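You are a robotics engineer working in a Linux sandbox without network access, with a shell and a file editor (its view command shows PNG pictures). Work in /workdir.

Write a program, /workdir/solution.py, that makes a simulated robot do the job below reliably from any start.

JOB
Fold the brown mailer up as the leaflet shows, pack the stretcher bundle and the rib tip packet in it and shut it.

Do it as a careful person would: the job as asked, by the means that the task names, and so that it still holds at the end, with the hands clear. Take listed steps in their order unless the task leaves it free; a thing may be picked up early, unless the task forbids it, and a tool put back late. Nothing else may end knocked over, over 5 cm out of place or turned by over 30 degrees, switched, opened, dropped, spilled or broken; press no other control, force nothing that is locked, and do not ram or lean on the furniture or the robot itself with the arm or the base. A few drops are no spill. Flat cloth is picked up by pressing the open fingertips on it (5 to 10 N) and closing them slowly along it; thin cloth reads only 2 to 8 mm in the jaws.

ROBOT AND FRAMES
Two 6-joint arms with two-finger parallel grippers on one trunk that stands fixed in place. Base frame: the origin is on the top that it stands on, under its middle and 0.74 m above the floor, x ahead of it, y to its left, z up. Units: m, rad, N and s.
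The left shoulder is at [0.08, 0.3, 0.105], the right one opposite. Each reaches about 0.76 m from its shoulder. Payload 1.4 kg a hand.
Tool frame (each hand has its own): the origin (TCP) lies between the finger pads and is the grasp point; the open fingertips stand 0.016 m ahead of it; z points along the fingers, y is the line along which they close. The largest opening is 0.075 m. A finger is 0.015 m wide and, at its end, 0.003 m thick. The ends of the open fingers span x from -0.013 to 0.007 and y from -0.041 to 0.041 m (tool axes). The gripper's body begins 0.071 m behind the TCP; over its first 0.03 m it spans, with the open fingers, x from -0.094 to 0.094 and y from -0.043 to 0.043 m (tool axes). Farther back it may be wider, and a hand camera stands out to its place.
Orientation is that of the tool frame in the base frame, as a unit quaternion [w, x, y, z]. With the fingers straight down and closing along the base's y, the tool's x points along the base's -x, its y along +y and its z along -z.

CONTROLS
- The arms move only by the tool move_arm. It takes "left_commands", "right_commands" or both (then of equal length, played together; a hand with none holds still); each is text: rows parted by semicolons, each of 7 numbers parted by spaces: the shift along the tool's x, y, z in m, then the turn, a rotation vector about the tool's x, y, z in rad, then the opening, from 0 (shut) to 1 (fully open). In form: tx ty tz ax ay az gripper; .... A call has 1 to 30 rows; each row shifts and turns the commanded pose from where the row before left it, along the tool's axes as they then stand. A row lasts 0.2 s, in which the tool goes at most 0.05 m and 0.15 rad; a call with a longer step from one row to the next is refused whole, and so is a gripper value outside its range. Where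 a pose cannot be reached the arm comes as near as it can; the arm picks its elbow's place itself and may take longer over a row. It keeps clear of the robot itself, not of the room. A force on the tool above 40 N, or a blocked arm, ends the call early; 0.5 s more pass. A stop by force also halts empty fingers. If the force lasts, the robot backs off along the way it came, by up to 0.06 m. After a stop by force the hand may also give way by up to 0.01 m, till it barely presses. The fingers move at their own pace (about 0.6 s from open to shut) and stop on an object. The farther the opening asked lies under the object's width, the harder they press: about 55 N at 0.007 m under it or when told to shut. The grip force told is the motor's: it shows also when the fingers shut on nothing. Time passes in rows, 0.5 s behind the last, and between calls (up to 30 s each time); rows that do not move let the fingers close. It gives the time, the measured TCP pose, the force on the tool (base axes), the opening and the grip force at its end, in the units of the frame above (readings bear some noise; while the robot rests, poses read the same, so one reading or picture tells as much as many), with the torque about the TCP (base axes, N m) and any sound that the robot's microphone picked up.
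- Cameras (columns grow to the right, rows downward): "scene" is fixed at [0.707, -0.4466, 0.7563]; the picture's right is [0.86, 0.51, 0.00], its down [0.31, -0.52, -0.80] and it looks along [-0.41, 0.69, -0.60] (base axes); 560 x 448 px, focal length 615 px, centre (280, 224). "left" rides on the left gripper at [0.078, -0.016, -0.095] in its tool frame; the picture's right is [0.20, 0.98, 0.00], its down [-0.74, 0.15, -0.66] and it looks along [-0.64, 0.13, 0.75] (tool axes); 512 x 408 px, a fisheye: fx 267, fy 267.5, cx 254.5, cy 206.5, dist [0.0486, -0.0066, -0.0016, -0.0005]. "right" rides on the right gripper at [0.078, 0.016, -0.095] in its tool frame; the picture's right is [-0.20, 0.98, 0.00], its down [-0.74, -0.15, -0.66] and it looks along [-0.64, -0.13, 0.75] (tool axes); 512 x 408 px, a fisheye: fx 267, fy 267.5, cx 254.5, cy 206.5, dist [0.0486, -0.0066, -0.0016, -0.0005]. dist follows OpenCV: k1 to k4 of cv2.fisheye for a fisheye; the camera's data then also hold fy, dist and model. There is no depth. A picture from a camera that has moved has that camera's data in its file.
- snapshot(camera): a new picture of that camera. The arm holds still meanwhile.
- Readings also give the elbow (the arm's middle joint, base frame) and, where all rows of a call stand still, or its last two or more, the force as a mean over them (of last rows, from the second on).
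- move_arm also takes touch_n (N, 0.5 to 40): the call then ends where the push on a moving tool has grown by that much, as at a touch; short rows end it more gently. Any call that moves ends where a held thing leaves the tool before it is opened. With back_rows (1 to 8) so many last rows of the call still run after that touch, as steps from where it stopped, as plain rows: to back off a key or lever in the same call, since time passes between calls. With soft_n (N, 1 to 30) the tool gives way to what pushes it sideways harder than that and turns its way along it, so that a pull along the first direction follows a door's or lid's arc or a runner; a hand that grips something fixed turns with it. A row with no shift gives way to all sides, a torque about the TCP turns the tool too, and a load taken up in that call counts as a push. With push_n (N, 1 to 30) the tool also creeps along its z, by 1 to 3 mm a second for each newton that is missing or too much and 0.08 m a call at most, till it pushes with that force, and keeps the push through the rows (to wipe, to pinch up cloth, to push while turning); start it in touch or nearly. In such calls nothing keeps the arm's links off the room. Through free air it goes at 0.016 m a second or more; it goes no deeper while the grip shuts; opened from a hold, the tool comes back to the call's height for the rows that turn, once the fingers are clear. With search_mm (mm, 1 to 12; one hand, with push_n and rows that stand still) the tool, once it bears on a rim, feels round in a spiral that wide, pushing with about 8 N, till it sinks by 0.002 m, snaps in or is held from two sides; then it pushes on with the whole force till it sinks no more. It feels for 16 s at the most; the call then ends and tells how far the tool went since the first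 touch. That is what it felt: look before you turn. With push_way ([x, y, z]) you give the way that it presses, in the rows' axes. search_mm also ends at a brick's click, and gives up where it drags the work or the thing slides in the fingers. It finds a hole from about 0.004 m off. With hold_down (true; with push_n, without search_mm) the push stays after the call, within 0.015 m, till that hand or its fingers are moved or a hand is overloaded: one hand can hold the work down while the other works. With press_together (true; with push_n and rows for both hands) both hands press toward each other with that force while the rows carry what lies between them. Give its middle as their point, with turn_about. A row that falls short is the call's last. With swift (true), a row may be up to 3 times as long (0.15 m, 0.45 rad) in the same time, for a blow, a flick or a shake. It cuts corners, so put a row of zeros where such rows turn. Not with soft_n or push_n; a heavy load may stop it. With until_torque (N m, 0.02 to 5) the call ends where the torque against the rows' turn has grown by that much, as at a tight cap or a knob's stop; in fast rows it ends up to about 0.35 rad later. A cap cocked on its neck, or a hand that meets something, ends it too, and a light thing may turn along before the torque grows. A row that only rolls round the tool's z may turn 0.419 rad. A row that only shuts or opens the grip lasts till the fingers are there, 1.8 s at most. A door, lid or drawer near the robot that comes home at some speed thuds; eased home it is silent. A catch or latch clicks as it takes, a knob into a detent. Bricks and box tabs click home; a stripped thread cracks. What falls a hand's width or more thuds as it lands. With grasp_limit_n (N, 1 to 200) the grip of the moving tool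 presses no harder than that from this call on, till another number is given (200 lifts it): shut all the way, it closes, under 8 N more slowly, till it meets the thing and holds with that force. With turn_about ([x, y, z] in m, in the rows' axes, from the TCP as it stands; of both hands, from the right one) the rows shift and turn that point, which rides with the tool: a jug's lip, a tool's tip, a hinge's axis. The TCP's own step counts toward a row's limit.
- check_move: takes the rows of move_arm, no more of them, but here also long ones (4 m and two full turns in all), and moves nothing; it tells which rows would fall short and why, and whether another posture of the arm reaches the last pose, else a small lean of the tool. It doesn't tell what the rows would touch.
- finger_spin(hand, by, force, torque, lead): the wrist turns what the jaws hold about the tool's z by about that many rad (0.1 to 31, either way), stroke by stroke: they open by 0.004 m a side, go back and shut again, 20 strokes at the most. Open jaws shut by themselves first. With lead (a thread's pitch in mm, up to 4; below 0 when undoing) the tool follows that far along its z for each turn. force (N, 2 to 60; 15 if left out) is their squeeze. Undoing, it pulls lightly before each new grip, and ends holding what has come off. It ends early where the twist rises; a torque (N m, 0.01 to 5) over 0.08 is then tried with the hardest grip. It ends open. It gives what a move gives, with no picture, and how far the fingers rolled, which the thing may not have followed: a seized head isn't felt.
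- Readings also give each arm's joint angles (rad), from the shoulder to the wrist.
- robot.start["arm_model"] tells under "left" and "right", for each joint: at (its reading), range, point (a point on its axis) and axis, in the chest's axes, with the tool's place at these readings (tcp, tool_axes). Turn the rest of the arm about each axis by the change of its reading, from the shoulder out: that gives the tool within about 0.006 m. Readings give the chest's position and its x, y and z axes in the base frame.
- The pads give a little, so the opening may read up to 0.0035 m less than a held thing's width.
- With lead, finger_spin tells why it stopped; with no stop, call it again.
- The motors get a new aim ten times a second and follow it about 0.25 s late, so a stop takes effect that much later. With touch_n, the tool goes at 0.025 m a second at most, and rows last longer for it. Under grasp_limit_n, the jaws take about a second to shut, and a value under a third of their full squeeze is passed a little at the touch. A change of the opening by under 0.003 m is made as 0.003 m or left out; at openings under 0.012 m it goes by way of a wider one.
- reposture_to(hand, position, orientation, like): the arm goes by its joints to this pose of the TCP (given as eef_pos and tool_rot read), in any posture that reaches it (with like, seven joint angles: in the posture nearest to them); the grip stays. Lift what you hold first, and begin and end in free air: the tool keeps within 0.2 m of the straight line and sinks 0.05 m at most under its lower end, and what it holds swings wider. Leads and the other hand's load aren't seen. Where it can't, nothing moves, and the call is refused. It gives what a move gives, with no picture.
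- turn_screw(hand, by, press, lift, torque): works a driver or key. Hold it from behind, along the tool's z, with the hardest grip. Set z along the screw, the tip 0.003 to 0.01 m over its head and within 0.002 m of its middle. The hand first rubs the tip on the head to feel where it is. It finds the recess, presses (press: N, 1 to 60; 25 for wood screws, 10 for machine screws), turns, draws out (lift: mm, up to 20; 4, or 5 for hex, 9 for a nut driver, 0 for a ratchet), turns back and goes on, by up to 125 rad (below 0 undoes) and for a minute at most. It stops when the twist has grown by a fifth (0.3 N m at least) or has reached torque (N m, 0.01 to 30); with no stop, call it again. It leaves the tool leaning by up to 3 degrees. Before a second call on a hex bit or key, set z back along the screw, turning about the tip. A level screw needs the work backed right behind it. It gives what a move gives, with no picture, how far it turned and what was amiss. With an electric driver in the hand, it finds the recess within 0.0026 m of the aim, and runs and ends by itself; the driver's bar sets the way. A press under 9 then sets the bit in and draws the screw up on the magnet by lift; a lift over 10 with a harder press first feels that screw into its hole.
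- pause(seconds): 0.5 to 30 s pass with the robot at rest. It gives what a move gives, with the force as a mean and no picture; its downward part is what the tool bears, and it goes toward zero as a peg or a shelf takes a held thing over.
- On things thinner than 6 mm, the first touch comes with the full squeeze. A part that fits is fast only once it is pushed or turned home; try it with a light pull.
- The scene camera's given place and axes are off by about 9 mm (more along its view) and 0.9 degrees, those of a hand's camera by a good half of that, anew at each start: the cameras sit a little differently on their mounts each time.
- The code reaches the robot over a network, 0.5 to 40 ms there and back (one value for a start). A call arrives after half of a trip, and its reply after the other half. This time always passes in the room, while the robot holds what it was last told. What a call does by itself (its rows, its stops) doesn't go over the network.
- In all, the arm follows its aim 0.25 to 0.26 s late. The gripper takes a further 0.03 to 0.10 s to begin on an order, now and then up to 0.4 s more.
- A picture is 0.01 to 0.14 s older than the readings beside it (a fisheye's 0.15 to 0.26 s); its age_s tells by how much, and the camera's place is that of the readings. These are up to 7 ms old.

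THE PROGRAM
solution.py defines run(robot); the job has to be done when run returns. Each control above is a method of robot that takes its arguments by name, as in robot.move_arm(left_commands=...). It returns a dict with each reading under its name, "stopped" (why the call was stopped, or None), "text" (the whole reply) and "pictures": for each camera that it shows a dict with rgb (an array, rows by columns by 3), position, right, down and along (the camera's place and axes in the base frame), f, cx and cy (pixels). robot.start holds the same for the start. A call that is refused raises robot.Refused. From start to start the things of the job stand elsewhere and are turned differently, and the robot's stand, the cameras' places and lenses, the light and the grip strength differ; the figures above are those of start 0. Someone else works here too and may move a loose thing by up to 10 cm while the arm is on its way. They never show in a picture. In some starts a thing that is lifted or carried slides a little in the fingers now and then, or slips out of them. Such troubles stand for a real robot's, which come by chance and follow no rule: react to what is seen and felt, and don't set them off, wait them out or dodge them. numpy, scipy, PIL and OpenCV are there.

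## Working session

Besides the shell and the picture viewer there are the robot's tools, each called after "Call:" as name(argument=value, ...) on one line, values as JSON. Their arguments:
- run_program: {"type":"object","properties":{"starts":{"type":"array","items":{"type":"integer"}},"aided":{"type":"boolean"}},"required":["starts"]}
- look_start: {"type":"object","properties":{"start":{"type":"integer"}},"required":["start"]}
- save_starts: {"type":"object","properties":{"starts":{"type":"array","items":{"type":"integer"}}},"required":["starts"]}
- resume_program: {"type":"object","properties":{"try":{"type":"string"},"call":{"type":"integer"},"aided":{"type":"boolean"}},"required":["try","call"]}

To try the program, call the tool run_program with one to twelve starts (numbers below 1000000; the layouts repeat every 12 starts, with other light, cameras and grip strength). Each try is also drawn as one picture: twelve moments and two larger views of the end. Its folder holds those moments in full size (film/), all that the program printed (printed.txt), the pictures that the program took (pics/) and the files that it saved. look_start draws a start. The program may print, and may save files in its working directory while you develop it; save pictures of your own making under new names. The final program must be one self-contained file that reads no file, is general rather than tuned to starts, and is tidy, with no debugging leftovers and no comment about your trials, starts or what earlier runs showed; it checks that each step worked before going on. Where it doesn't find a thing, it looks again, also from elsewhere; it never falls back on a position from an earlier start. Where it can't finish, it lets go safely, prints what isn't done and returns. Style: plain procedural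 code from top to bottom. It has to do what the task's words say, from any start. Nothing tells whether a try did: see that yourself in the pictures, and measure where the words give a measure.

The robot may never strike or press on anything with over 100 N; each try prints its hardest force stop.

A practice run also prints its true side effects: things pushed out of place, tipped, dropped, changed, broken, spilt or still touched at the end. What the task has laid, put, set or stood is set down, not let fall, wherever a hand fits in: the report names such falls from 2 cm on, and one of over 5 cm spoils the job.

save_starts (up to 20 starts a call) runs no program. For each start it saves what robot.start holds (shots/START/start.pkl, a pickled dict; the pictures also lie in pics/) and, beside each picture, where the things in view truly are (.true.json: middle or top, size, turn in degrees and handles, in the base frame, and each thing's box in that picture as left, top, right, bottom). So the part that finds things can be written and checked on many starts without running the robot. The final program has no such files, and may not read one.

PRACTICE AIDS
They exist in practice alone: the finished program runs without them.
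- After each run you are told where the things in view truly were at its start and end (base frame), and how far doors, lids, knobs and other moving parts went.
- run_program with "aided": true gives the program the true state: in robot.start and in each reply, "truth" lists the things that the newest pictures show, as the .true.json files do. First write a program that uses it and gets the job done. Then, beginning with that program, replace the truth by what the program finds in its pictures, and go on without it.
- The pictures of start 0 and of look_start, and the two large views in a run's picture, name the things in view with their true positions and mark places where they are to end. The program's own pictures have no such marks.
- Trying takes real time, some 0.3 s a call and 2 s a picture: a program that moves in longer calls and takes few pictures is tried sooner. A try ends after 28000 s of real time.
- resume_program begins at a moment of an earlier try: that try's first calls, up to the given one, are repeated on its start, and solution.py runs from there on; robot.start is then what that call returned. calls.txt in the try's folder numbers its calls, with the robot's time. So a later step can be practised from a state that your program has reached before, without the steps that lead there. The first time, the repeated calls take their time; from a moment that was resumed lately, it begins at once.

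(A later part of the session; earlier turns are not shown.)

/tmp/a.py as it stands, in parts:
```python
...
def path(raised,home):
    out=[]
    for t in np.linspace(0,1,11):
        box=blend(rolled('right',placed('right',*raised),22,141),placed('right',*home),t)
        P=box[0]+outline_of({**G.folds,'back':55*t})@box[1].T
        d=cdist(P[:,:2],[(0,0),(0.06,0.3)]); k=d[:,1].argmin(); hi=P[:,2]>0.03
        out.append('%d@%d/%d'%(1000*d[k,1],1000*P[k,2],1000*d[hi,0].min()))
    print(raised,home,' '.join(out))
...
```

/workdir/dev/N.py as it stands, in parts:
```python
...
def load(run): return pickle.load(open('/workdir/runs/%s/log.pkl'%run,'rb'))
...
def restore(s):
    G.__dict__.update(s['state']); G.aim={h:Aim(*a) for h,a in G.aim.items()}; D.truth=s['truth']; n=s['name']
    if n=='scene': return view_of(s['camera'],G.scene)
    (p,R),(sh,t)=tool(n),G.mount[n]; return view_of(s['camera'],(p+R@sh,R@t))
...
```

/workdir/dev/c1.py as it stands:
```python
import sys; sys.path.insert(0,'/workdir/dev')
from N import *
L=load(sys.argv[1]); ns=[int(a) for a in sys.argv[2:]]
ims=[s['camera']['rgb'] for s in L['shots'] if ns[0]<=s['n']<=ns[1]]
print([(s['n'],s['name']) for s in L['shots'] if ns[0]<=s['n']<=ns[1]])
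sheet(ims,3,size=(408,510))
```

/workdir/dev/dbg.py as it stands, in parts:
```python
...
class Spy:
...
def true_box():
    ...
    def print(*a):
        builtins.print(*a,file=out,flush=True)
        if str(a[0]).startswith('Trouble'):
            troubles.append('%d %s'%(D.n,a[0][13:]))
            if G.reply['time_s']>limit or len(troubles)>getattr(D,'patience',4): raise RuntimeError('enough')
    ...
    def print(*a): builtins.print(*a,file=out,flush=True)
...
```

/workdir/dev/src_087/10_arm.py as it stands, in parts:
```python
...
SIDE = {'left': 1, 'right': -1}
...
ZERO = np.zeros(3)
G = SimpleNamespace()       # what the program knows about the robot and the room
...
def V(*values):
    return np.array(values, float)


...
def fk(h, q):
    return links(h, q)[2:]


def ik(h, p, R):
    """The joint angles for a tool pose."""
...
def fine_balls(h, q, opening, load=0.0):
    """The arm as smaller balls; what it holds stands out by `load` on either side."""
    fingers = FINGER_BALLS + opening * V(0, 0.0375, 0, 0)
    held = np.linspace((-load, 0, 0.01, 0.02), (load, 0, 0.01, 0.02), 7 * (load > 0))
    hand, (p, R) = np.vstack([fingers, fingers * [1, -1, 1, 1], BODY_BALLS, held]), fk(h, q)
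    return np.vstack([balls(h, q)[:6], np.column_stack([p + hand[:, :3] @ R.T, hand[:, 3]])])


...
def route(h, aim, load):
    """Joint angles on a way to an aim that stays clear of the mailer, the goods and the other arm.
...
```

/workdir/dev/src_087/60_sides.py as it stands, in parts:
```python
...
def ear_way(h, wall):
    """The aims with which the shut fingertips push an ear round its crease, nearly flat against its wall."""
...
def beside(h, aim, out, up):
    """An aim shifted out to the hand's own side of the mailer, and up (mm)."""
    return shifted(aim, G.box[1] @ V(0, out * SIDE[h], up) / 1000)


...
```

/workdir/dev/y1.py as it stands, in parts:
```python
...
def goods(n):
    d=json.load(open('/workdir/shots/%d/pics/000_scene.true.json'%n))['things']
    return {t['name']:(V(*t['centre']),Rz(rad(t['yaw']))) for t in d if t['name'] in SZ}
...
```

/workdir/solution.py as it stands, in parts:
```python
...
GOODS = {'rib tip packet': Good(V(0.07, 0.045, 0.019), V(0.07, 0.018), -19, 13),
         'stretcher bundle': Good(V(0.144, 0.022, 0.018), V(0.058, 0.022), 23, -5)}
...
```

View /workdir/pics/m.png

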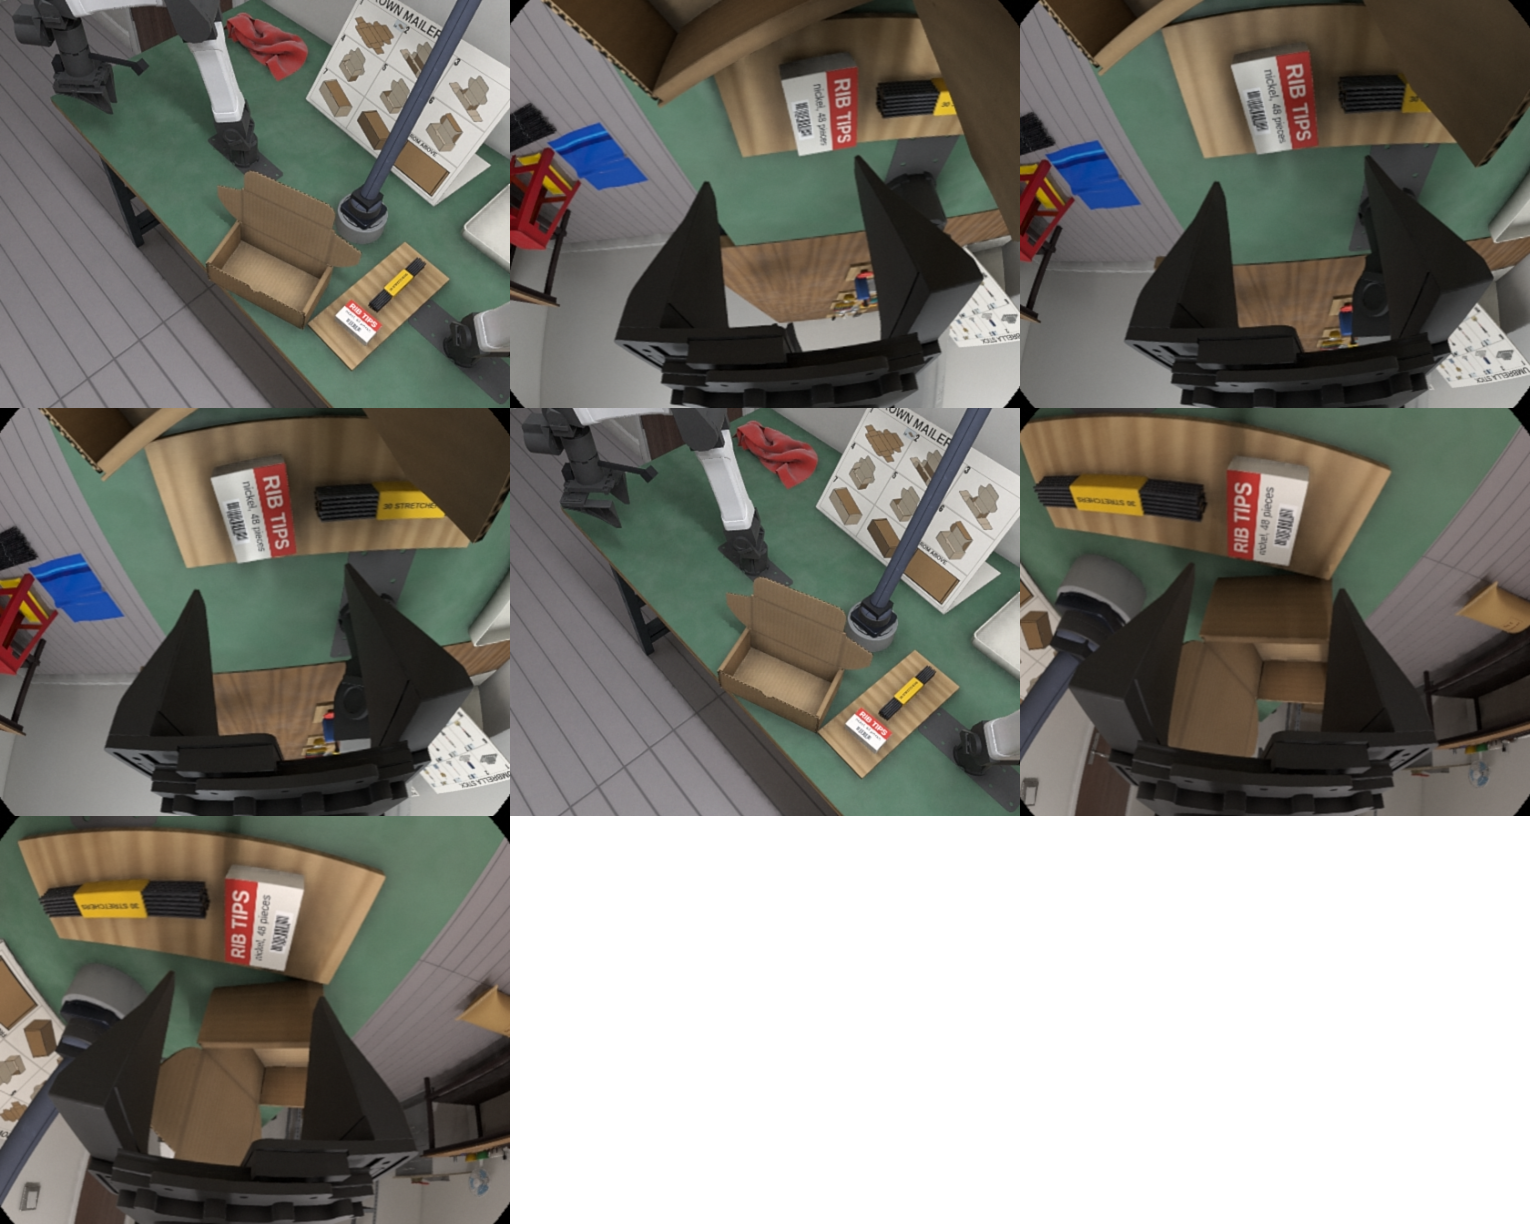

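```bash
cd /workdir; python3 - <<'E'
import sys; sys.path.insert(0,'dev')
from N import *
for run in ('087_start169','087_start178'):
    L=load(run); last=None
    for s in sorted(L['shots']+L['log'],key=lambda s:s['n']):
        cur=[(k[:5],np.round(t['centre'],3).tolist(),t.get('yaw')) for k,t in s['truth'].items() if k in('stretcher bundle','rib tip packet','goods board')]
        if cur!=last: print(run,s['n'],s['name'],cur)
        last=cur
E
sed -n 1,135p runs/087_start169/log.txt | cut -c1-200 | grep -v follow | head -80
```

```text
087_start169 1 reposture_to [('stret', [0.059, 0.146, 0.018], -179.0), ('rib t', [0.202, 0.144, 0.019], 92.0), ('goods', [0.104, 0.146, 0.005], 89.0)]
087_start169 148 move_arm [('stret', [0.059, 0.146, 0.018], -179.0), ('rib t', [0.172, 0.149, 0.019], 94.0), ('goods', [0.104, 0.146, 0.005], 89.0)]
087_start169 264 move_arm [('stret', [0.059, 0.146, 0.018], -179.0), ('rib t', [0.172, 0.149, 0.018], 94.0), ('goods', [0.104, 0.146, 0.005], 89.0)]
087_start169 265 move_arm [('stret', [0.059, 0.146, 0.018], -179.0), ('rib t', [0.172, 0.149, 0.019], 94.0), ('goods', [0.104, 0.146, 0.005], 89.0)]
087_start169 274 move_arm [('stret', [0.059, 0.146, 0.018], -179.0), ('rib t', [0.169, 0.149, 0.018], 92.0), ('goods', [0.104, 0.146, 0.004], 89.0)]
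087_start169 276 move_arm [('stret', [0.06, 0.152, 0.018], -175.0), ('rib t', [0.169, 0.149, 0.019], 92.0), ('goods', [0.104, 0.146, 0.005], 89.0)]
087_start169 285 move_arm [('stret', [0.06, 0.152, 0.018], -175.0), ('rib t', [0.169, 0.149, 0.018], 92.0), ('goods', [0.104, 0.146, 0.005], 89.0)]
087_start169 286 move_arm [('stret', [0.06, 0.152, 0.018], -175.0), ('rib t', [0.169, 0.149, 0.019], 92.0), ('goods', [0.104, 0.146, 0.005], 89.0)]
087_start169 295 move_arm [('stret', [0.06, 0.152, 0.018], -175.0), ('rib t', [0.169, 0.149, 0.018], 92.0), ('goods', [0.104, 0.146, 0.005], 89.0)]
087_start169 296 move_arm [('stret', [0.06, 0.152, 0.018], -175.0), ('rib t', [0.169, 0.149, 0.019], 92.0), ('goods', [0.104, 0.146, 0.005], 89.0)]
087_start169 305 move_arm [('stret', [0.06, 0.152, 0.018], -175.0), ('rib t', [0.169, 0.149, 0.018], 92.0), ('goods', [0.104, 0.146, 0.005], 89.0)]
087_start169 306 move_arm [('stret', [0.06, 0.152, 0.018], -175.0), ('rib t', [0.169, 0.149, 0.019], 92.0), ('goods', [0.103, 0.146, 0.005], 89.0)]
087_start169 329 move_arm [('stret', [0.059, 0.152, 0.018], -175.0), ('rib t', [0.169, 0.149, 0.018], 92.0), ('goods', [0.103, 0.146, 0.005], 89.0)]
087_start169 330 move_arm [('stret', [0.059, 0.152, 0.018], -175.0), ('rib t', [0.169, 0.149, 0.019], 92.0), ('goods', [0.103, 0.146, 0.005], 89.0)]
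087_start169 331 move_arm [('stret', [0.059, 0.153, 0.018], -175.0), ('rib t', [0.169, 0.149, 0.019], 92.0), ('goods', [0.103, 0.146, 0.005], 89.0)]
087_start169 339 move_arm [('stret', [0.059, 0.153, 0.018], -174.0), ('rib t', [0.169, 0.149, 0.018], 92.0), ('goods', [0.103, 0.146, 0.005], 89.0)]
087_start169 340 move_arm [('stret', [0.059, 0.153, 0.018], -174.0), ('rib t', [0.169, 0.149, 0.019], 92.0), ('goods', [0.103, 0.146, 0.005], 89.0)]
087_start169 349 move_arm [('stret', [0.059, 0.154, 0.018], -174.0), ('rib t', [0.169, 0.149, 0.018], 92.0), ('goods', [0.103, 0.146, 0.005], 89.0)]
087_start169 350 move_arm [('stret', [0.059, 0.154, 0.018], -174.0), ('rib t', [0.169, 0.149, 0.019], 92.0), ('goods', [0.103, 0.146, 0.005], 89.0)]
087_start169 359 move_arm [('stret', [0.058, 0.154, 0.018], -174.0), ('rib t', [0.169, 0.149, 0.018], 92.0), ('goods', [0.103, 0.146, 0.005], 89.0)]
087_start169 360 move_arm [('stret', [0.058, 0.155, 0.018], -174.0), ('rib t', [0.169, 0.149, 0.019], 92.0), ('goods', [0.103, 0.146, 0.005], 89.0)]
087_start169 369 move_arm [('stret', [0.058, 0.155, 0.018], -174.0), ('rib t', [0.169, 0.149, 0.018], 92.0), ('goods', [0.103, 0.146, 0.005], 89.0)]
087_start169 370 move_arm [('stret', [0.058, 0.155, 0.018], -174.0), ('rib t', [0.169, 0.149, 0.019], 92.0), ('goods', [0.103, 0.146, 0.005], 89.0)]
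087_start169 371 move_arm [('stret', [0.058, 0.155, 0.018], -173.0), ('rib t', [0.169, 0.15, 0.019], 92.0), ('goods', [0.103, 0.146, 0.005], 89.0)]
087_start178 1 reposture_to [('stret', [0.125, 0.153, 0.018], -172.0), ('rib t', [0.267, 0.168, 0.019], 99.0), ('goods', [0.17, 0.158, 0.005], 96.0)]
087_start178 257 move_arm [('stret', [0.125, 0.153, 0.018], -172.0), ('rib t', [0.264, 0.168, 0.099], 98.0), ('goods', [0.17, 0.158, 0.005], 96.0)]
087_start178 258 move_arm [('stret', [0.125, 0.153, 0.018], -172.0), ('rib t', [0.253, 0.0, 0.115], 118.0), ('goods', [0.17, 0.158, 0.005], 96.0)]
087_start178 260 move_arm [('stret', [0.125, 0.153, 0.018], -172.0), ('rib t', [0.25, -0.016, 0.077], 119.0), ('goods', [0.17, 0.158, 0.005], 96.0)]
087_start178 261 move_arm [('stret', [0.125, 0.153, 0.018], -172.0), ('rib t', [0.242, -0.03, 0.018], 118.0), ('goods', [0.17, 0.158, 0.005], 96.0)]
087_start178 262 move_arm [('stret', [0.125, 0.153, 0.018], -172.0), ('rib t', [0.24, -0.031, 0.013], 119.0), ('goods', [0.17, 0.158, 0.005], 96.0)]
087_start178 273 move_arm [('stret', [0.125, 0.153, 0.018], -173.0), ('rib t', [0.24, -0.031, 0.013], 119.0), ('goods', [0.17, 0.158, 0.005], 96.0)]
087_start178 274 move_arm [('stret', [0.124, 0.155, 0.1], -173.0), ('rib t', [0.24, -0.031, 0.013], 119.0), ('goods', [0.17, 0.158, 0.005], 96.0)]
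087_start178 275 move_arm [('stret', [0.264, -0.014, 0.116], 119.0), ('rib t', [0.24, -0.031, 0.013], 119.0), ('goods', [0.17, 0.158, 0.005], 96.0)]
087_start178 276 left [('stret', [0.264, -0.014, 0.115], 119.0), ('rib t', [0.24, -0.031, 0.013], 119.0), ('goods', [0.17, 0.158, 0.005], 96.0)]
087_start178 277 move_arm [('stret', [0.273, -0.022, 0.074], 119.0), ('rib t', [0.24, -0.031, 0.013], 119.0), ('goods', [0.17, 0.158, 0.005], 96.0)]
087_start178 278 move_arm [('stret', [0.289, -0.031, 0.013], 119.0), ('rib t', [0.24, -0.031, 0.013], 119.0), ('goods', [0.17, 0.158, 0.005], 96.0)]
087_start178 279 move_arm [('stret', [0.291, -0.03, 0.012], 118.0), ('rib t', [0.236, -0.033, 0.013], 118.0), ('goods', [0.17, 0.158, 0.005], 96.0)]
087_start178 289 move_arm [('stret', [0.292, -0.029, 0.012], 119.0), ('rib t', [0.238, -0.032, 0.013], 118.0), ('goods', [0.17, 0.158, 0.005], 96.0)]
087_start178 290 move_arm [('stret', [0.3, -0.01, 0.012], 101.0), ('rib t', [0.247, 0.004, 0.013], 101.0), ('goods', [0.17, 0.158, 0.005], 96.0)]
087_start178 292 move_arm [('stret', [0.3, -0.009, 0.012], 101.0), ('rib t', [0.248, 0.004, 0.013], 101.0), ('goods', [0.17, 0.158, 0.005], 96.0)]
087_start178 293 move_arm [('stret', [0.299, -0.011, 0.012], 100.0), ('rib t', [0.246, 0.003, 0.013], 99.0), ('goods', [0.17, 0.158, 0.005], 96.0)]
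087_start178 299 move_arm [('stret', [0.296, -0.013, 0.012], 98.0), ('rib t', [0.244, 0.003, 0.013], 98.0), ('goods', [0.17, 0.158, 0.005], 96.0)]
087_start178 301 move_arm [('stret', [0.296, -0.013, 0.012], 98.0), ('rib t', [0.244, 0.002, 0.013], 98.0), ('goods', [0.17, 0.158, 0.005], 96.0)]
087_start178 303 move_arm [('stret', [0.296, -0.013, 0.012], 98.0), ('rib t', [0.243, 0.002, 0.013], 98.0), ('goods', [0.17, 0.158, 0.005], 96.0)]
087_start178 304 move_arm [('stret', [0.3, -0.016, 0.012], 96.0), ('rib t', [0.249, 0.002, 0.013], 96.0), ('goods', [0.17, 0.158, 0.005], 96.0)]
087_start178 305 move_arm [('stret', [0.301, -0.016, 0.012], 96.0), ('rib t', [0.249, 0.002, 0.013], 95.0), ('goods', [0.17, 0.158, 0.005], 96.0)]
087_start178 307 move_arm [('stret', [0.301, -0.016, 0.012], 96.0), ('rib t', [0.249, 0.002, 0.013], 96.0), ('goods', [0.17, 0.158, 0.005], 96.0)]
087_start178 308 move_arm [('stret', [0.296, -0.014, 0.012], 98.0), ('rib t', [0.244, 0.002, 0.013], 98.0), ('goods', [0.17, 0.158, 0.005], 96.0)]
087_start178 309 move_arm [('stret', [0.296, -0.013, 0.012], 98.0), ('rib t', [0.244, 0.002, 0.013], 98.0), ('goods', [0.17, 0.158, 0.005], 96.0)]
087_start178 319 move_arm [('stret', [0.298, -0.013, 0.013], 98.0), ('rib t', [0.247, 0.004, 0.014], 97.0), ('goods', [0.17, 0.158, 0.005], 96.0)]
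087_start178 320 move_arm [('stret', [0.298, -0.01, 0.012], 99.0), ('rib t', [0.246, 0.005, 0.013], 98.0), ('goods', [0.17, 0.158, 0.005], 96.0)]
087_start178 322 move_arm [('stret', [0.298, -0.01, 0.012], 100.0), ('rib t', [0.246, 0.005, 0.013], 98.0), ('goods', [0.17, 0.158, 0.005], 96.0)]
087_start178 325 move_arm [('stret', [0.298, -0.01, 0.012], 100.0), ('rib t', [0.247, 0.005, 0.013], 99.0), ('goods', [0.17, 0.158, 0.005], 96.0)]
087_start178 326 move_arm [('stret', [0.297, -0.01, 0.012], 100.0), ('rib t', [0.246, 0.006, 0.013], 99.0), ('goods', [0.17, 0.158, 0.005], 96.0)]
087_start178 327 move_arm [('stret', [0.297, -0.01, 0.012], 100.0), ('rib t', [0.246, 0.006, 0.013], 98.0), ('goods', [0.17, 0.158, 0.005], 96.0)]
087_start178 330 move_arm [('stret', [0.298, -0.01, 0.012], 99.0), ('rib t', [0.246, 0.006, 0.013], 98.0), ('goods', [0.17, 0.158, 0.005], 96.0)]
087_start178 336 move_arm [('stret', [0.299, -0.01, 0.012], 100.0), ('rib t', [0.247, 0.005, 0.013], 99.0), ('goods', [0.17, 0.158, 0.005], 96.0)]
087_start178 337 move_arm [('stret', [0.292, -0.033, 0.012], 70.0), ('rib t', [0.255, 0.005, 0.013], 69.0), ('goods', [0.17, 0.158, 0.005], 96.0)]
087_start178 342 move_arm [('stret', [0.293, -0.034, 0.012], 69.0), ('rib t', [0.256, 0.006, 0.013], 68.0), ('goods', [0.17, 0.158, 0.005], 96.0)]
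087_start178 343 move_arm [('stret', [0.292, -0.034, 0.012], 70.0), ('rib t', [0.255, 0.006, 0.013], 68.0), ('goods', [0.17, 0.158, 0.005], 96.0)]
087_start178 347 move_arm [('stret', [0.291, -0.035, 0.012], 91.0), ('rib t', [0.242, -0.012, 0.013], 90.0), ('goods', [0.17, 0.158, 0.005], 96.0)]
087_start178 365 move_arm [('stret', [0.276, 0.11, 0.012], 97.0), ('rib t', [0.225, 0.129, 0.013], 95.0), ('goods', [0.17, 0.158, 0.005], 96.0)]
087_start178 366 move_arm [('stret', [0.276, 0.113, 0.012], 98.0), ('rib t', [0.224, 0.131, 0.013], 96.0), ('goods', [0.17, 0.158, 0.005], 96.0)]
087_start178 367 move_arm [('stret', [0.275, 0.114, 0.012], 98.0), ('rib t', [0.223, 0.132, 0.013], 96.0), ('goods', [0.17, 0.158, 0.005], 96.0)]
087_start178 371 move_arm [('stret', [0.279, 0.115, 0.012], 99.0), ('rib t', [0.227, 0.132, 0.013], 97.0), ('goods', [0.17, 0.158, 0.005], 96.0)]
087_start178 372 move_arm [('stret', [0.279, 0.115, 0.012], 99.0), ('rib t', [0.227, 0.133, 0.013], 97.0), ('goods', [0.17, 0.158, 0.005], 96.0)]
087_start178 373 move_arm [('stret', [0.283, 0.114, 0.012], 98.0), ('rib t', [0.231, 0.132, 0.013], 97.0), ('goods', [0.17, 0.158, 0.005], 96.0)]
087_start178 377 move_arm [('stret', [0.283, 0.114, 0.012], 98.0), ('rib t', [0.231, 0.132, 0.013], 97.0), ('goods', [0.142, 0.253, 0.005], 113.0)]
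   est err mm [-5.8 -2.   0. ] deg [0. 0. 0.]
edge 0.298 left {'left': 50, 'right': 50} [[0.6, 0.8, 0.1, 0.4, 1.3, -2.1], [0.3, -0.1, 0.8, 0.5, 0.7, -2.5]]
49 == start done t=110 box 203,-176,0 th 2 |
   place [  0. -20.   0.] 0 -26
drag 0.057 41.0
53 press box 203,-176,0 th 2 | | l tip [  1 199   3] err [ 1 -1  0] 1deg w0.0 | r tip [-81  31   3] err [4 1 0] 1deg w0.0
54 press box 213,-180,0 th 7 | | l tip [-18 195   4] err [ 6 -4  1] 1deg w0.0 | r tip [-68  18   2] err [1 0 0] 1deg w0.0
55 press box 224,-184,0 th 14 | | l tip [-47 189   5] err [ 2 -1  1] 0deg w0.0 | r tip [-55   3   2] err [-1 -1  0] 0deg w0.0
56 press box 235,-186,0 th 19 | | l tip [-71 180   5] err [-4  3  0] 1deg w0.0 | r tip [-40  -9   2] err [-2 -1  0] 0deg w0.0
57 press box 243,-187,0 th 23 | | l tip [-80 171   5] err [-5  5  0] 2deg w0.0 | r tip [-30 -16   2] err [-2 -1  0] 0deg w0.0
58 press box 243,-187,0 th 23 | | l tip [-80 170   5] err [-4  5  0] 1deg w0.0 | r tip [-29 -16   2] err [-2 -1  0] 0deg w0.0
   62 S 312/346 m0.04 moved 31 err [0 0 0] 0.4 
drag 0.031 19.6
66 press box 243,-187,0 th 23 | | l tip [  1 198   3] err [ 1 -2  0] 1deg w0.0 | r tip [ -82 -123    2] err [ 0 -3 -1] 1deg w0.0
67 press box 245,-182,0 th 25 | | l tip [ -4 203   3] err [0 0 0] 1deg w0.0 | r tip [ -70 -122    2] err [-3  0  0] 1deg w0.0
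68 press box 250,-174,0 th 29 | | l tip [ -9 209   4] err [0 1 0] 1deg w0.0 | r tip [ -53 -121    2] err [-2  0  0] 1deg w0.0
69 press box 254,-167,0 th 31 | | l tip [-13 213   4] err [0 1 0] 1deg w0.0 | r tip [ -39 -120    2] err [0 0 0] 1deg w0.0
70 press box 256,-163,0 th 33 | | l tip [-15 215   4] err [0 2 0] 1deg w0.0 | r tip [ -29 -120    2] err [ 2 -1  0] 1deg w0.0
71 press box 257,-162,0 th 34 | | l tip [-15 215   3] err [0 2 0] 1deg w0.0 | r tip [ -28 -119    2] err [ 3 -1  0] 1deg w0.0
   76 S 314/357 m0.02 moved 2 err [-1  0  0] -0.3 
drag 0.002 9.3
80 press box 257,-162,0 th 34 | | l tip [ 83 120   3] err [1 0 0] 1deg w0.0 | r tip [-81 -75   2] err [ 3  0 -1] 1deg w0.0
81 press box 258,-162,0 th 36 | | l tip [ 77 124   3] err [-1  0  0] 1deg w0.0 | r tip [-76 -79   1] err [ 1  0 -1] 1deg w0.0
82 press box 259,-161,0 th 37 | | l tip [ 73 127   3] err [ 1 -1  0] 0deg w0.0 | r tip [-71 -82   1] err [1 0 0] 1deg w0.0
83 press box 260,-161,0 th 39 | | l tip [ 69 130   3] err [ 2 -1  0] 0deg w0.0 | r tip [-67 -85   1] err [1 1 0] 1deg w0.0
84 press box 260,-161,0 th 40 | | l tip [ 67 131   3] err [ 2 -1  0] 0deg w0.0 | r tip [-65 -86   1] err [1 0 0] 1deg w0.0
85 press box 260,-161,0 th 41 | | l tip [ 66 131   3] err [ 1 -1  0] 1deg w0.0 | r tip [-65 -87   1] err [1 0 0] 1deg w0.0
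   89 S 311/356 m0.02 moved 1 err [-2  1  0] -0.1 
drag 0.001 2.1
   91 L 123/138 m0.01 moved 2 err [-4  1  0] -1.0  dq [-0.2  0.  -0.  -0.   0.4 -1. ]
92 before pinch box 260,-160,0 th 41 | | l tip [ 86 -67   7] err [1 1 5] 1deg w33.9
   place [  0. -20.   0.] 5 -22
95 fold box 272,-156,4 th 6 pitch -4 roll 0 |fw=143 bw=4 Lfe=-11 Rfe=-11 | l tip [ -3 -73  24] err [13 -1  6] 2deg w2.1
96 held box 271,-156,0 th 6 |fw=148 Lfe=-28 Rfe=-28 | l tip [ 38 -60  17] err [10  7 -1] 2deg w2.1
   101 S 288/334 m0.02 moved 3 err [-1 -1  0] -0.4 
101 == 0 the front wall done t=258 box 257,-162,0 th 5 |fw=88 Lfe=-14? Rfe=-14
   103 R 138/164 m0.01 moved 1 err [-2 -1  0] 0.1  dq [-0.  -0.  -0.1 -0.1 -0.   0.3]
104 before pinch box 257,-162,0 th 5 | | r tip [59  6 35] err [4 2 4] 1deg w38.1
   place [10.  0.  0.] -5 -14
   place [0. 0. 0.] 0 0
   place [10.  0.  0.] -5 -14
   place [0. 0. 0.] 0 0
   place [10.  0.  0.] -5 -14
  ! 106 stopped stopped in row 13 (right hand): the held thing left the tool; the commanded pose is now the measured one
107 raised box 285,-164,0 th -6 |fw=85 | r tip [109 -16  86] err [ 1 -1 -3] 1deg w0.0
Trouble with the back wall: the right hand has no hold of the card.
107 FAILED box 285,-164,0 th -6 |fw=85 Lfe=-14 Rfe=-14 | l tip [ 49 678 113] err [ 3  0 -2] 0deg w33.9 | r tip [109 -16  86] err [ 1 -1 -3] 1deg w0.0
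   113 S 319/365 m0.01 moved 29 err [ 0 -1  0] 0.3 
   115 R 156/180 m0.01 moved 1 err [ 1 -1  0] 0.8  dq [-0.  -0.1 -0.1 -0.2 -0.  -0. ]
116 before pinch box 285,-164,0 th -6 | | r tip [56  5 36] err [1 1 4] 1deg w37.1
   place [10.  0.  0.] -5 -14
   place [0. 0. 0.] 0 0
   place [10.  0.  0.] -5 -14
   place [0. 0. 0.] 0 0
   place [10.  0.  0.] -5 -14
118 raised box 309,-151,51 th -12 pitch 1 roll 22 |fw=89 Rbe=5 Row=12 Rwt=6 Riw=5 | r tip [77 -1 84] err [-1 -5 -5] 2deg w2.4
   119 S 269/320 m0.01 moved 3 err [ 1 -1  3] -0.4 
   122 L 396/469 m0.02 moved 2 err [-1  0  3] 0.2  dq [-0.1  0.1  0.   0.2  0.2 -1.4]
123 before pinch box 314,-154,51 th -11 pitch 0 roll 21 | | l tip [-92 111  -4] err [-2  2 -5] 1deg w37.1
126 down box 281,-134,2 th -12 pitch 2 roll -1 |fw=90 bw=51 Llw=2 | l tip [-109  112  -64] err [-5  0  5] 2deg w2.1 | r tip [ 25  10 -23] err [ 0 -4  6] 0deg w2.4
131 fold box 281,-134,4 th -13 pitch 12 roll -3 |fw=88 bw=142 Lbe=-15 Llw=-10 | l tip [-18 107  25] err [ 5 -1  6] 2deg w2.1
   136 S 310/391 m0.01 moved 8 err [-1 -1  0] -0.5 
136 == 1 the back wall done t=358 box 280,-132,0 th -12 |fw=88 bw=74 Lfe=-14? Rfe=-14
   place [10.  0.  0.] -14 -34
   138 R 188/221 m0.01 moved 4 err [0 3 0] 0.7  dq [-0.1 -0.2 -0.2 -0.  -0.1  0.6]
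139 before pinch box 280,-132,0 th -12 | | r tip [ 58 -41  36] err [2 2 4] 1deg w37.4
   142 S 210/298 m0.01 moved 6 err [-4 -1  0] -1.0 
   144 L 231/289 m0.00 moved 3 err [-3 -4  0] -1.1  dq [-0.  -0.3 -0.2  0.3 -0.1  0. ]
145 at ear box 230,-95,0 th -23 |bw=73 | l tip [ 82 132  36] err [2 0 8] 1deg w0.0
146 ear box 238,-98,0 th -26 |fw=91 Lfe=172 | l tip [57 67 38] err [10  3 10] 4deg w0.0
   149 L 54/75 m0.02 moved 7 err [-6  4  0] -0.1  dq [ 0.2 -0.2 -0.   0.3 -0.7 -0.7]
150 at ear box 238,-98,0 th -25 |Lfe=91 | l tip [-85 136  24] err [-3  5  1] 1deg w0.0
151 ear box 234,-98,0 th -24 |bw=44 Lbe=165 | l tip [-73  69  27] err [-20   2   3] 6deg w0.0
   154 S 214/315 m0.01 moved 4 err [-2  0  0] -0.2 
154 == 2 the left ears done t=404 box 234,-98,0 th -24 |fw=90 bw=56 Lfe=91 Lbe=86 Rfe=-13
   place [10.  0.  0.] -14 -33
   156 S 214/306 m0.01 moved 8 err [-3  0  0] -0.1 
   158 L 163/207 m0.01 moved 1 err [-4  0  0] -0.5  dq [-0.1 -0.3 -0.2 -0.3  0.  -0.2]
159 rolled box 226,-109,36 th -24 pitch -0 roll 15 |Row=8 Rwt=4 Riw=3 | r tip [ 59 -58  59] err [ 2 -1  0] 1deg w2.4
161 level box 226,-105,0 th -23 |fw=89 Low=10 Lwt=6 Liw=6 | l tip [  5 201  13] err [-1  4 -4] 1deg w0.0 | r tip [ 57 -46  34] err [ 0 -3  2] 0deg w2.4
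```

```bash
cd /workdir; awk '/== 12/{f=1} f' runs/087_start178/log.txt | cut -c1-200; grep -n "tight" runs/087_start*/log.txt | cut -c1-150 | head -40
```

```text
346 == 12 the left wing done t=856 box 278,-22,0 th -20 |fw=91 bw=90 lt=59? Lfe=90 Lbe=90? Low=90 Lwt=82 Liw=98 Llw=89? Rfe=90 Rbe=90? Row=90 Rwt=83 Riw=96 Rlw=89
   place [0. 0. 0.] 0 0
   348 S 307/321 m0.11 moved 5 err [1 0 0] 0.2 
   352 S 408/427 m0.11 moved 0 err [1 0 0] 0.4 
   355 L 145/180 m0.01 moved 3 err [ 0 -3  0] 1.0  dq [-0.1 -0.2 -0.1 -0.2  0.2 -0.4]
356 arc box 273,-32,0 th 1 |l=6 lt=84 | l tip [-28  14 161] err [-1 -1  7] 1deg w55.8
357 follow [0. 0. 0.] box 273,-32,0 th 1 |l=11 lt=97 | l tip [-12  16 149] err [ 2  1 -2] 2deg w51.9
358 follow [-0.8  0.3  0.7] box 273,-32,0 th 1 |l=14 lt=100 | l tip [ -7  16 145] err [-1  1  0] 1deg w51.9
359 follow [-0.5 -0.2  0.4] box 273,-32,0 th 1 |l=21 lt=101 | l tip [  1  16 138] err [0 1 1] 1deg w51.9
360 follow [-0.3 -0.6 -0. ] box 273,-32,0 th 1 |l=27 | l tip [  8  16 131] err [1 1 1] 1deg w52.2
361 follow [-0.4 -1.1 -0.4] box 273,-32,0 th 1 |l=33 | l tip [ 14  15 123] err [1 0 2] 1deg w52.2
362 follow [-0.5 -1.5 -0.9] box 273,-32,0 th 1 |l=41 lt=104 | l tip [ 18  14 114] err [ 2 -1  1] 1deg w52.2
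363 follow [-0.7 -1.5 -1. ] box 274,-33,0 th 1 |l=50 lt=110 | l tip [ 22  14 102] err [ 1 -1 -2] 1deg w47.4
   364 S 140/180 m0.13 moved 150 err [-12 147   0] 6.9 l-60 lt-113
365 follow [0. 0. 0.] box 258,111,0 th 7 |l=53 | l tip [21 12 96] err [-1 -4 -5] 1deg w47.4
   lid angle 56 r 64
366 follow [-0.1  2.7  3.5] box 257,113,0 th 8 |l=57 | l tip [21 15 91] err [-3  0 -1] 1deg w47.4
   lid angle 58 r 63
367 follow [0.3 2.9 4. ] box 257,114,0 th 8 |l=63 lt=108 | l tip [23 16 83] err [-3  1 -1] 1deg w47.4
   lid angle 64 r 63
368 follow [0.7 2.8 4.4] box 257,114,0 th 8 |l=67 | l tip [24 17 77] err [-3  2 -2] 1deg w47.4
   lid angle 69 r 63
369 follow [0. 0. 0.] box 257,114,0 th 8 |lt=106 | l tip [25 15 75] err [-1  0  0] 1deg w47.4
   lid angle 70 r 63
370 follow [0.2 0.2 0.2] box 257,114,0 th 8 |fw=88 l=72 lt=102 | l tip [25 16 74] err [-3  1 -3] 2deg w50.4
   lid angle 72 r 59
371 follow [0.7 0.9 1.6] box 261,115,0 th 9 | | l tip [26 18 75] err [-8  2 -3] 3deg w58.5
   lid angle 73 r 54
372 follow [1.7 1.1 2.5] box 261,115,0 th 9 |l=80 lt=98 | l tip [34 19 73] err [-6  4 -6] 3deg w65.7
   lid angle 82 r 55
373 follow [2.1 1.1 3.9] box 265,114,0 th 8 |l=86 lt=94 | l tip [40 19 69] err [-4  4 -2] 2deg w69.9
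   lid angle 86 r 59
374 follow [2.8 0.3 3.7] box 265,114,0 th 8 |l=91 lt=88 | l tip [40 19 64] err [-4  3 -1] 2deg w69.9
   lid angle 92 r 59
375 follow [ 3.6 -0.9  2.8] box 265,114,0 th 8 | | l tip [40 19 63] err [-4  3 -2] 2deg w69.9
   lid angle 92 r 59
   379 S 379/387 m0.02 moved 4 err [0 0 0] 0.6 l-11
379 == 13 the lid done t=925 box 266,114,0 th 8 |fw=89 bw=91 l=91 lt=88 Lfe=90 Lbe=90 Low=90 Lwt=82 Liw=98 Llw=89 Rfe=90? Rbe=90? Row=90? Rwt=83? Riw=96? Rlw=89?
381 == linger done t=957 box 266,114,0 th 8 |fw=89 bw=91 l=91 lt=88 Lfe=90 Lbe=90 Low=90 Lwt=82 Liw=98 Llw=89 Rfe=90? Rbe=90? Row=90? Rwt=83? Riw=96? Rlw=89?
runs/087_start173/log.txt:139:   tight route left -16 [[27.0, 63.0, 247.0], [8.0, 58.0, 14.0]]
runs/087_start173/log.txt:148:   tight route left -14 [[40.0, 109.0, 210.0], [5.0, 111.0, 17.0]]
```

```bash
cd /workdir; python3 - <<'E'
import cv2,numpy as np,glob
f=sorted(glob.glob('runs/087_start178/film/*.png')); print(f)
ims=[cv2.imread(x) for x in f[-3:]]; print(ims[0].shape)
E
python3 dev/c1.py 087_start178 340 381
```

```text
['runs/087_start178/film/00_0s.png', 'runs/087_start178/film/01_79s.png', 'runs/087_start178/film/02_141s.png', 'runs/087_start178/film/03_228s.png', 'runs/087_start178/film/04_406s.png', 'runs/087_start178/film/05_502s.png', 'runs/087_start178/film/06_585s.png', 'runs/087_start178/film/07_686s.png', 'runs/087_start178/film/08_799s.png', 'runs/087_start178/film/09_856s.png', 'runs/087_start178/film/10_894s.png', 'runs/087_start178/film/11_957s.png']
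(400, 640, 3)
[(340, 'left'), (346, 'scene'), (348, 'scene'), (352, 'scene'), (355, 'left'), (364, 'scene'), (379, 'scene'), (381, 'scene')]
```

View /workdir/pics/m.png

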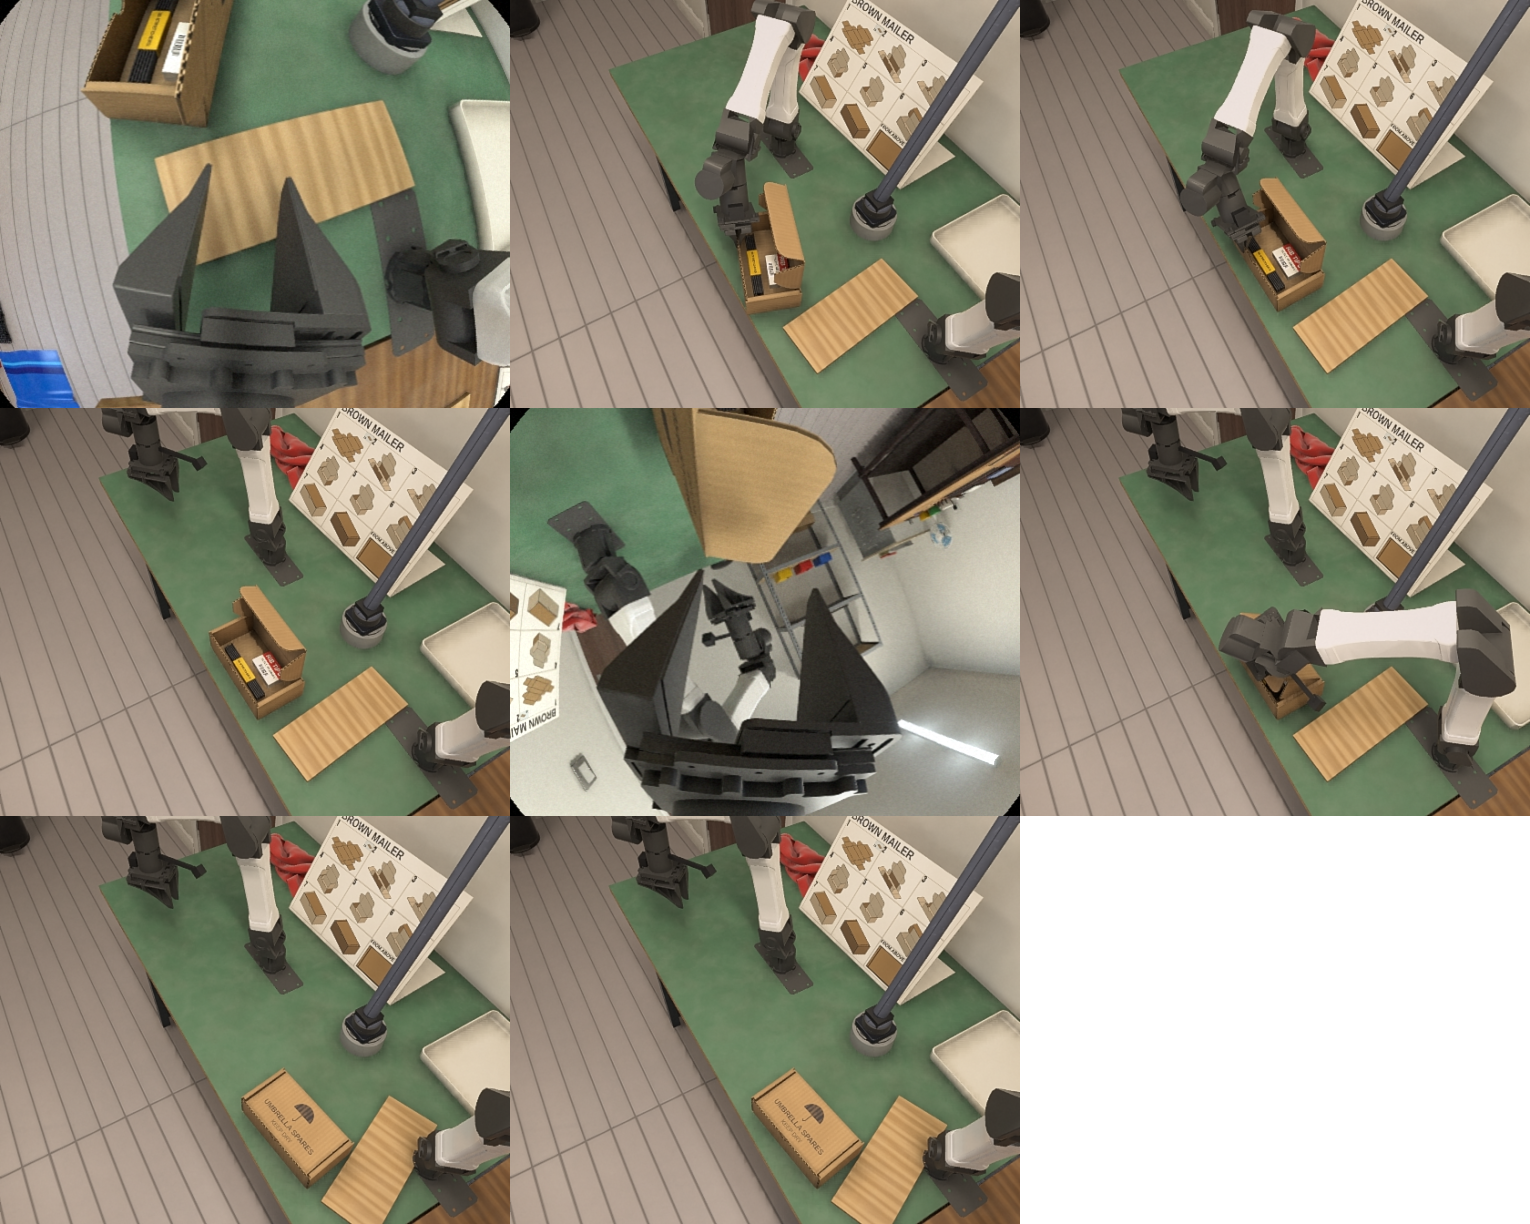

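```bash
cd /workdir; cat > dev/c8.py <<'E'
import sys; sys.path.insert(0,'/workdir/dev')
from N import *
import os
for f in sorted(glob.glob('/workdir/runs/0[78]*/log.pkl')):
    run=f.split('/')[-2]
    try: L=pickle.load(open(f,'rb'))
    except Exception as e: continue
    last={}; 
    for s in sorted(L['shots']+L['log'],key=lambda s:s['n']):
        for k in ('stretcher bundle','rib tip packet','goods board'):
            t=s['truth'].get(k)
            if not t: continue
            c=np.array(t['centre'])
            if k in last and np.linalg.norm(c-last[k])>0.012 and abs(c[2]-last[k][2])<0.003 and (c[2]>0.016 or 'board' in k) and c[2]<0.025:
                r=s.get('r') or s['state']['reply']
                print(run,s['n'],s['name'],k,(1000*last[k]).round(),(1000*c).round(),'hands',[(1000*np.array(r[h+'_eef_pos'])).round().tolist() for h in SIDE])
            last[k]=c
E
python3 dev/c8.py; sed -n 145,150p runs/087_start169/calls.txt | cut -c1-300
```

```text
073_start33 57 move_arm stretcher bundle [211. 468.  18.] [221. 475.  18.] hands [[231.0, 160.0, 18.0], [199.0, -10.0, 26.0]]
073_start33 58 move_arm stretcher bundle [221. 475.  18.] [234. 486.  18.] hands [[274.0, 163.0, 18.0], [212.0, 3.0, 27.0]]
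073_start33 58 move_arm rib tip packet [300. 594.  19.] [306. 610.  19.] hands [[274.0, 163.0, 18.0], [212.0, 3.0, 27.0]]
073_start33 62 move_arm goods board [238. 505.   5.] [264. 535.   5.] hands [[260.0, 529.0, 127.0], [216.0, 10.0, 61.0]]
081_start58 276 move_arm rib tip packet [232.  10.  22.] [241.  32.  24.] hands [[132.0, 158.0, 56.0], [238.0, -507.0, 135.0]]
083_start166 284 move_arm stretcher bundle [123. 155.  18.] [113. 169.  18.] hands [[235.0, 513.0, 134.0], [274.0, 16.0, 108.0]]
083_start166 284 move_arm goods board [169. 159.   5.] [160. 175.   5.] hands [[235.0, 513.0, 134.0], [274.0, 16.0, 108.0]]
083_start166 287 move_arm stretcher bundle [113. 169.  18.] [ 91. 186.  18.] hands [[235.0, 513.0, 134.0], [278.0, 83.0, 91.0]]
083_start166 287 move_arm goods board [160. 175.   5.] [136. 198.   5.] hands [[235.0, 513.0, 134.0], [278.0, 83.0, 91.0]]
087_start169 148 move_arm rib tip packet [202. 144.  19.] [172. 149.  19.] hands [[249.0, 118.0, 62.0], [269.0, -159.0, 52.0]]
087_start178 377 move_arm goods board [170. 158.   5.] [142. 253.   5.] hands [[237.0, 510.0, 135.0], [239.0, -504.0, 136.0]]
145 380.3 s move_arm
146 384.1 s move_arm
147 386.4 s move_arm
148 392.3 s move_arm
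149 392.3 s snapshot
150 394.8 s move_arm
```

```bash
cd /workdir; cat dev/c7.py | head -30; cat > dev/c9.py <<'E'
import sys; sys.path.insert(0,'/workdir/dev')
from N import *
L=load('087_start169')
s=[s for s in L['shots'] if s['n']==144][0]; restore(s)
e=[e for e in L['log'] if e['n']==147][0]; G.reply=e['r']
print(G.goods, G.folds)
h='left'
G.box=true_box()
G.aim[h]=beside(h,ear_way(h,'front')[4]._replace(force=ZERO),70,24)
G.folds['left front ear']=90
goal=beside(h, ear_way(h, 'back')[0], 70, 24)
way=route(h,goal,0)
c,B=G.goods['rib tip packet']; size=GOODS['rib tip packet'].size
pts=np.array([c+B@(size*V(x,y,z)) for x in np.linspace(-.5,.5,8) for y in np.linspace(-.5,.5,6) for z in (0,.5)]); pts=np.insert(pts,3,0,1)
for q in [ik(h,G.aim[h].p,G.aim[h].R)]+way:
    b=fine_balls(h,q,0); d=cdist(b[:,:3],pts[:,:3]).min(1)-b[:,3]
    print((1000*fk(h,q)[0]).round(),round(1000*d.min()),d.argmin(),(1000*b[d.argmin()]).round())
E
python3 dev/c9.py;  python3 dev/c1.py 087_start169 142 154
```

```text
from dry import *
import N,time
for k in range(12):
    setup(k); G.folds={n:0 if 'wing' in n or n in('lid','tuck','bottom') else 90 for n in PANELS}
    G.box=placed(OTHER[G.first],0.26,0.03,15); s=''
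    for name in list(GOODS):
        D.tag='the '+name; G.box=packing_place(); h,pose,hold,way=best_grip(name,mailer_balls())
        a,b=shifted(gripping(pose,*hold,0.3),0.085*Z),backed(gripping(packed_pose(name,way),*hold),0.1)
        G.aim={g:parked(g) for g in SIDE}; G.aim[h]=a; G.grip[h]=0; load=GOODS[name].size[0]/2+abs(hold[1]); t=time.time()
        N.print=lambda *a:None; way=route(h,b,load); P=np.array([fk(h,q)[0] for q in way]); obs=things_in_the_way()
        s+=' | %s over %d (end %d) zmax %d room %d clear %d n%d %.1fs'%(h[0],1000*(G.edge-P[:,0].max()),1000*(G.edge-b.p[0]),1000*P[:,2].max(),1000*min(room(h,Aim(*fk(h,q))) for q in way),1000*min(clearance(h,q,0,obs,load) for q in way[:-1]),len(way),time.time()-t)
        del G.goods[name]
    print(k,s)
{'rib tip packet': (array([0.19622379, 0.14184042, 0.0185    ]), array([[-0.03855693, -0.99925641,  0.        ],
       [ 0.99925641, -0.03855693,  0.        ],
       [ 0.        ,  0.        ,  1.        ]])), 'stretcher bundle': (array([0.05275079, 0.14302317, 0.018     ]), array([[-0.99954387,  0.03020034,  0.        ],
       [-0.03020034, -0.99954387,  0.        ],
       [ 0.        ,  0.        ,  1.        ]]))} {'bottom': 0, 'front': 88, 'back': 74, 'lid': 0, 'tuck': 0, 'left front ear': -14, 'left back ear': 0, 'left outer': 0, 'left top': 0, 'left inner': 0, 'left wing': 0, 'right front ear': -14, 'right back ear': 0, 'right outer': 0, 'right top': 0, 'right inner': 0, 'right wing': 0}
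[318.  65.  63.] 98 29 [328. 200.  66.  21.]
[315.  69.  65.] 90 29 [315. 204.  72.  21.]
[312.  73.  66.] 82 29 [303. 207.  79.  21.]
[308.  76.  69.] 77 29 [290. 209.  86.  21.]
[305.  79.  71.] 75 29 [278. 210.  95.  21.]
[301.  82.  75.] 76 29 [266. 210. 105.  21.]
[298.  85.  78.] 79 29 [256. 208. 115.  21.]
[293.  88.  79.] 80 14 [290.  81.  71.   6.]
[286.  92.  77.] 73 14 [283.  85.  69.   6.]
[280.  95.  76.] 66 14 [277.  89.  68.   6.]
[274.  99.  76.] 60 6 [272.  93.  67.   6.]
[269. 101.  76.] 55 6 [266.  96.  67.   6.]
[264. 104.  76.] 51 6 [261.  99.  67.   6.]
[259. 106.  77.] 48 6 [256. 102.  68.   6.]
[255. 108.  78.] 45 6 [251. 104.  68.   6.]
[252. 109.  79.] 44 6 [247. 106.  69.   6.]
[249. 111.  80.] 43 6 [244. 107.  70.   6.]
[246. 112.  80.] 42 6 [241. 109.  71.   6.]
[244. 114.  81.] 42 6 [238. 110.  72.   6.]
[242. 115.  82.] 42 6 [236. 112.  73.   6.]
[241. 117.  79.] 39 6 [235. 114.  70.   6.]
[242. 120.  72.] 33 6 [235. 117.  63.   6.]
[243. 123.  65.] 27 6 [236. 121.  57.   6.]
[243. 126.  58.] 22 6 [236. 124.  50.   6.]
[(142, 'scene'), (144, 'left'), (149, 'left'), (154, 'scene')]
```

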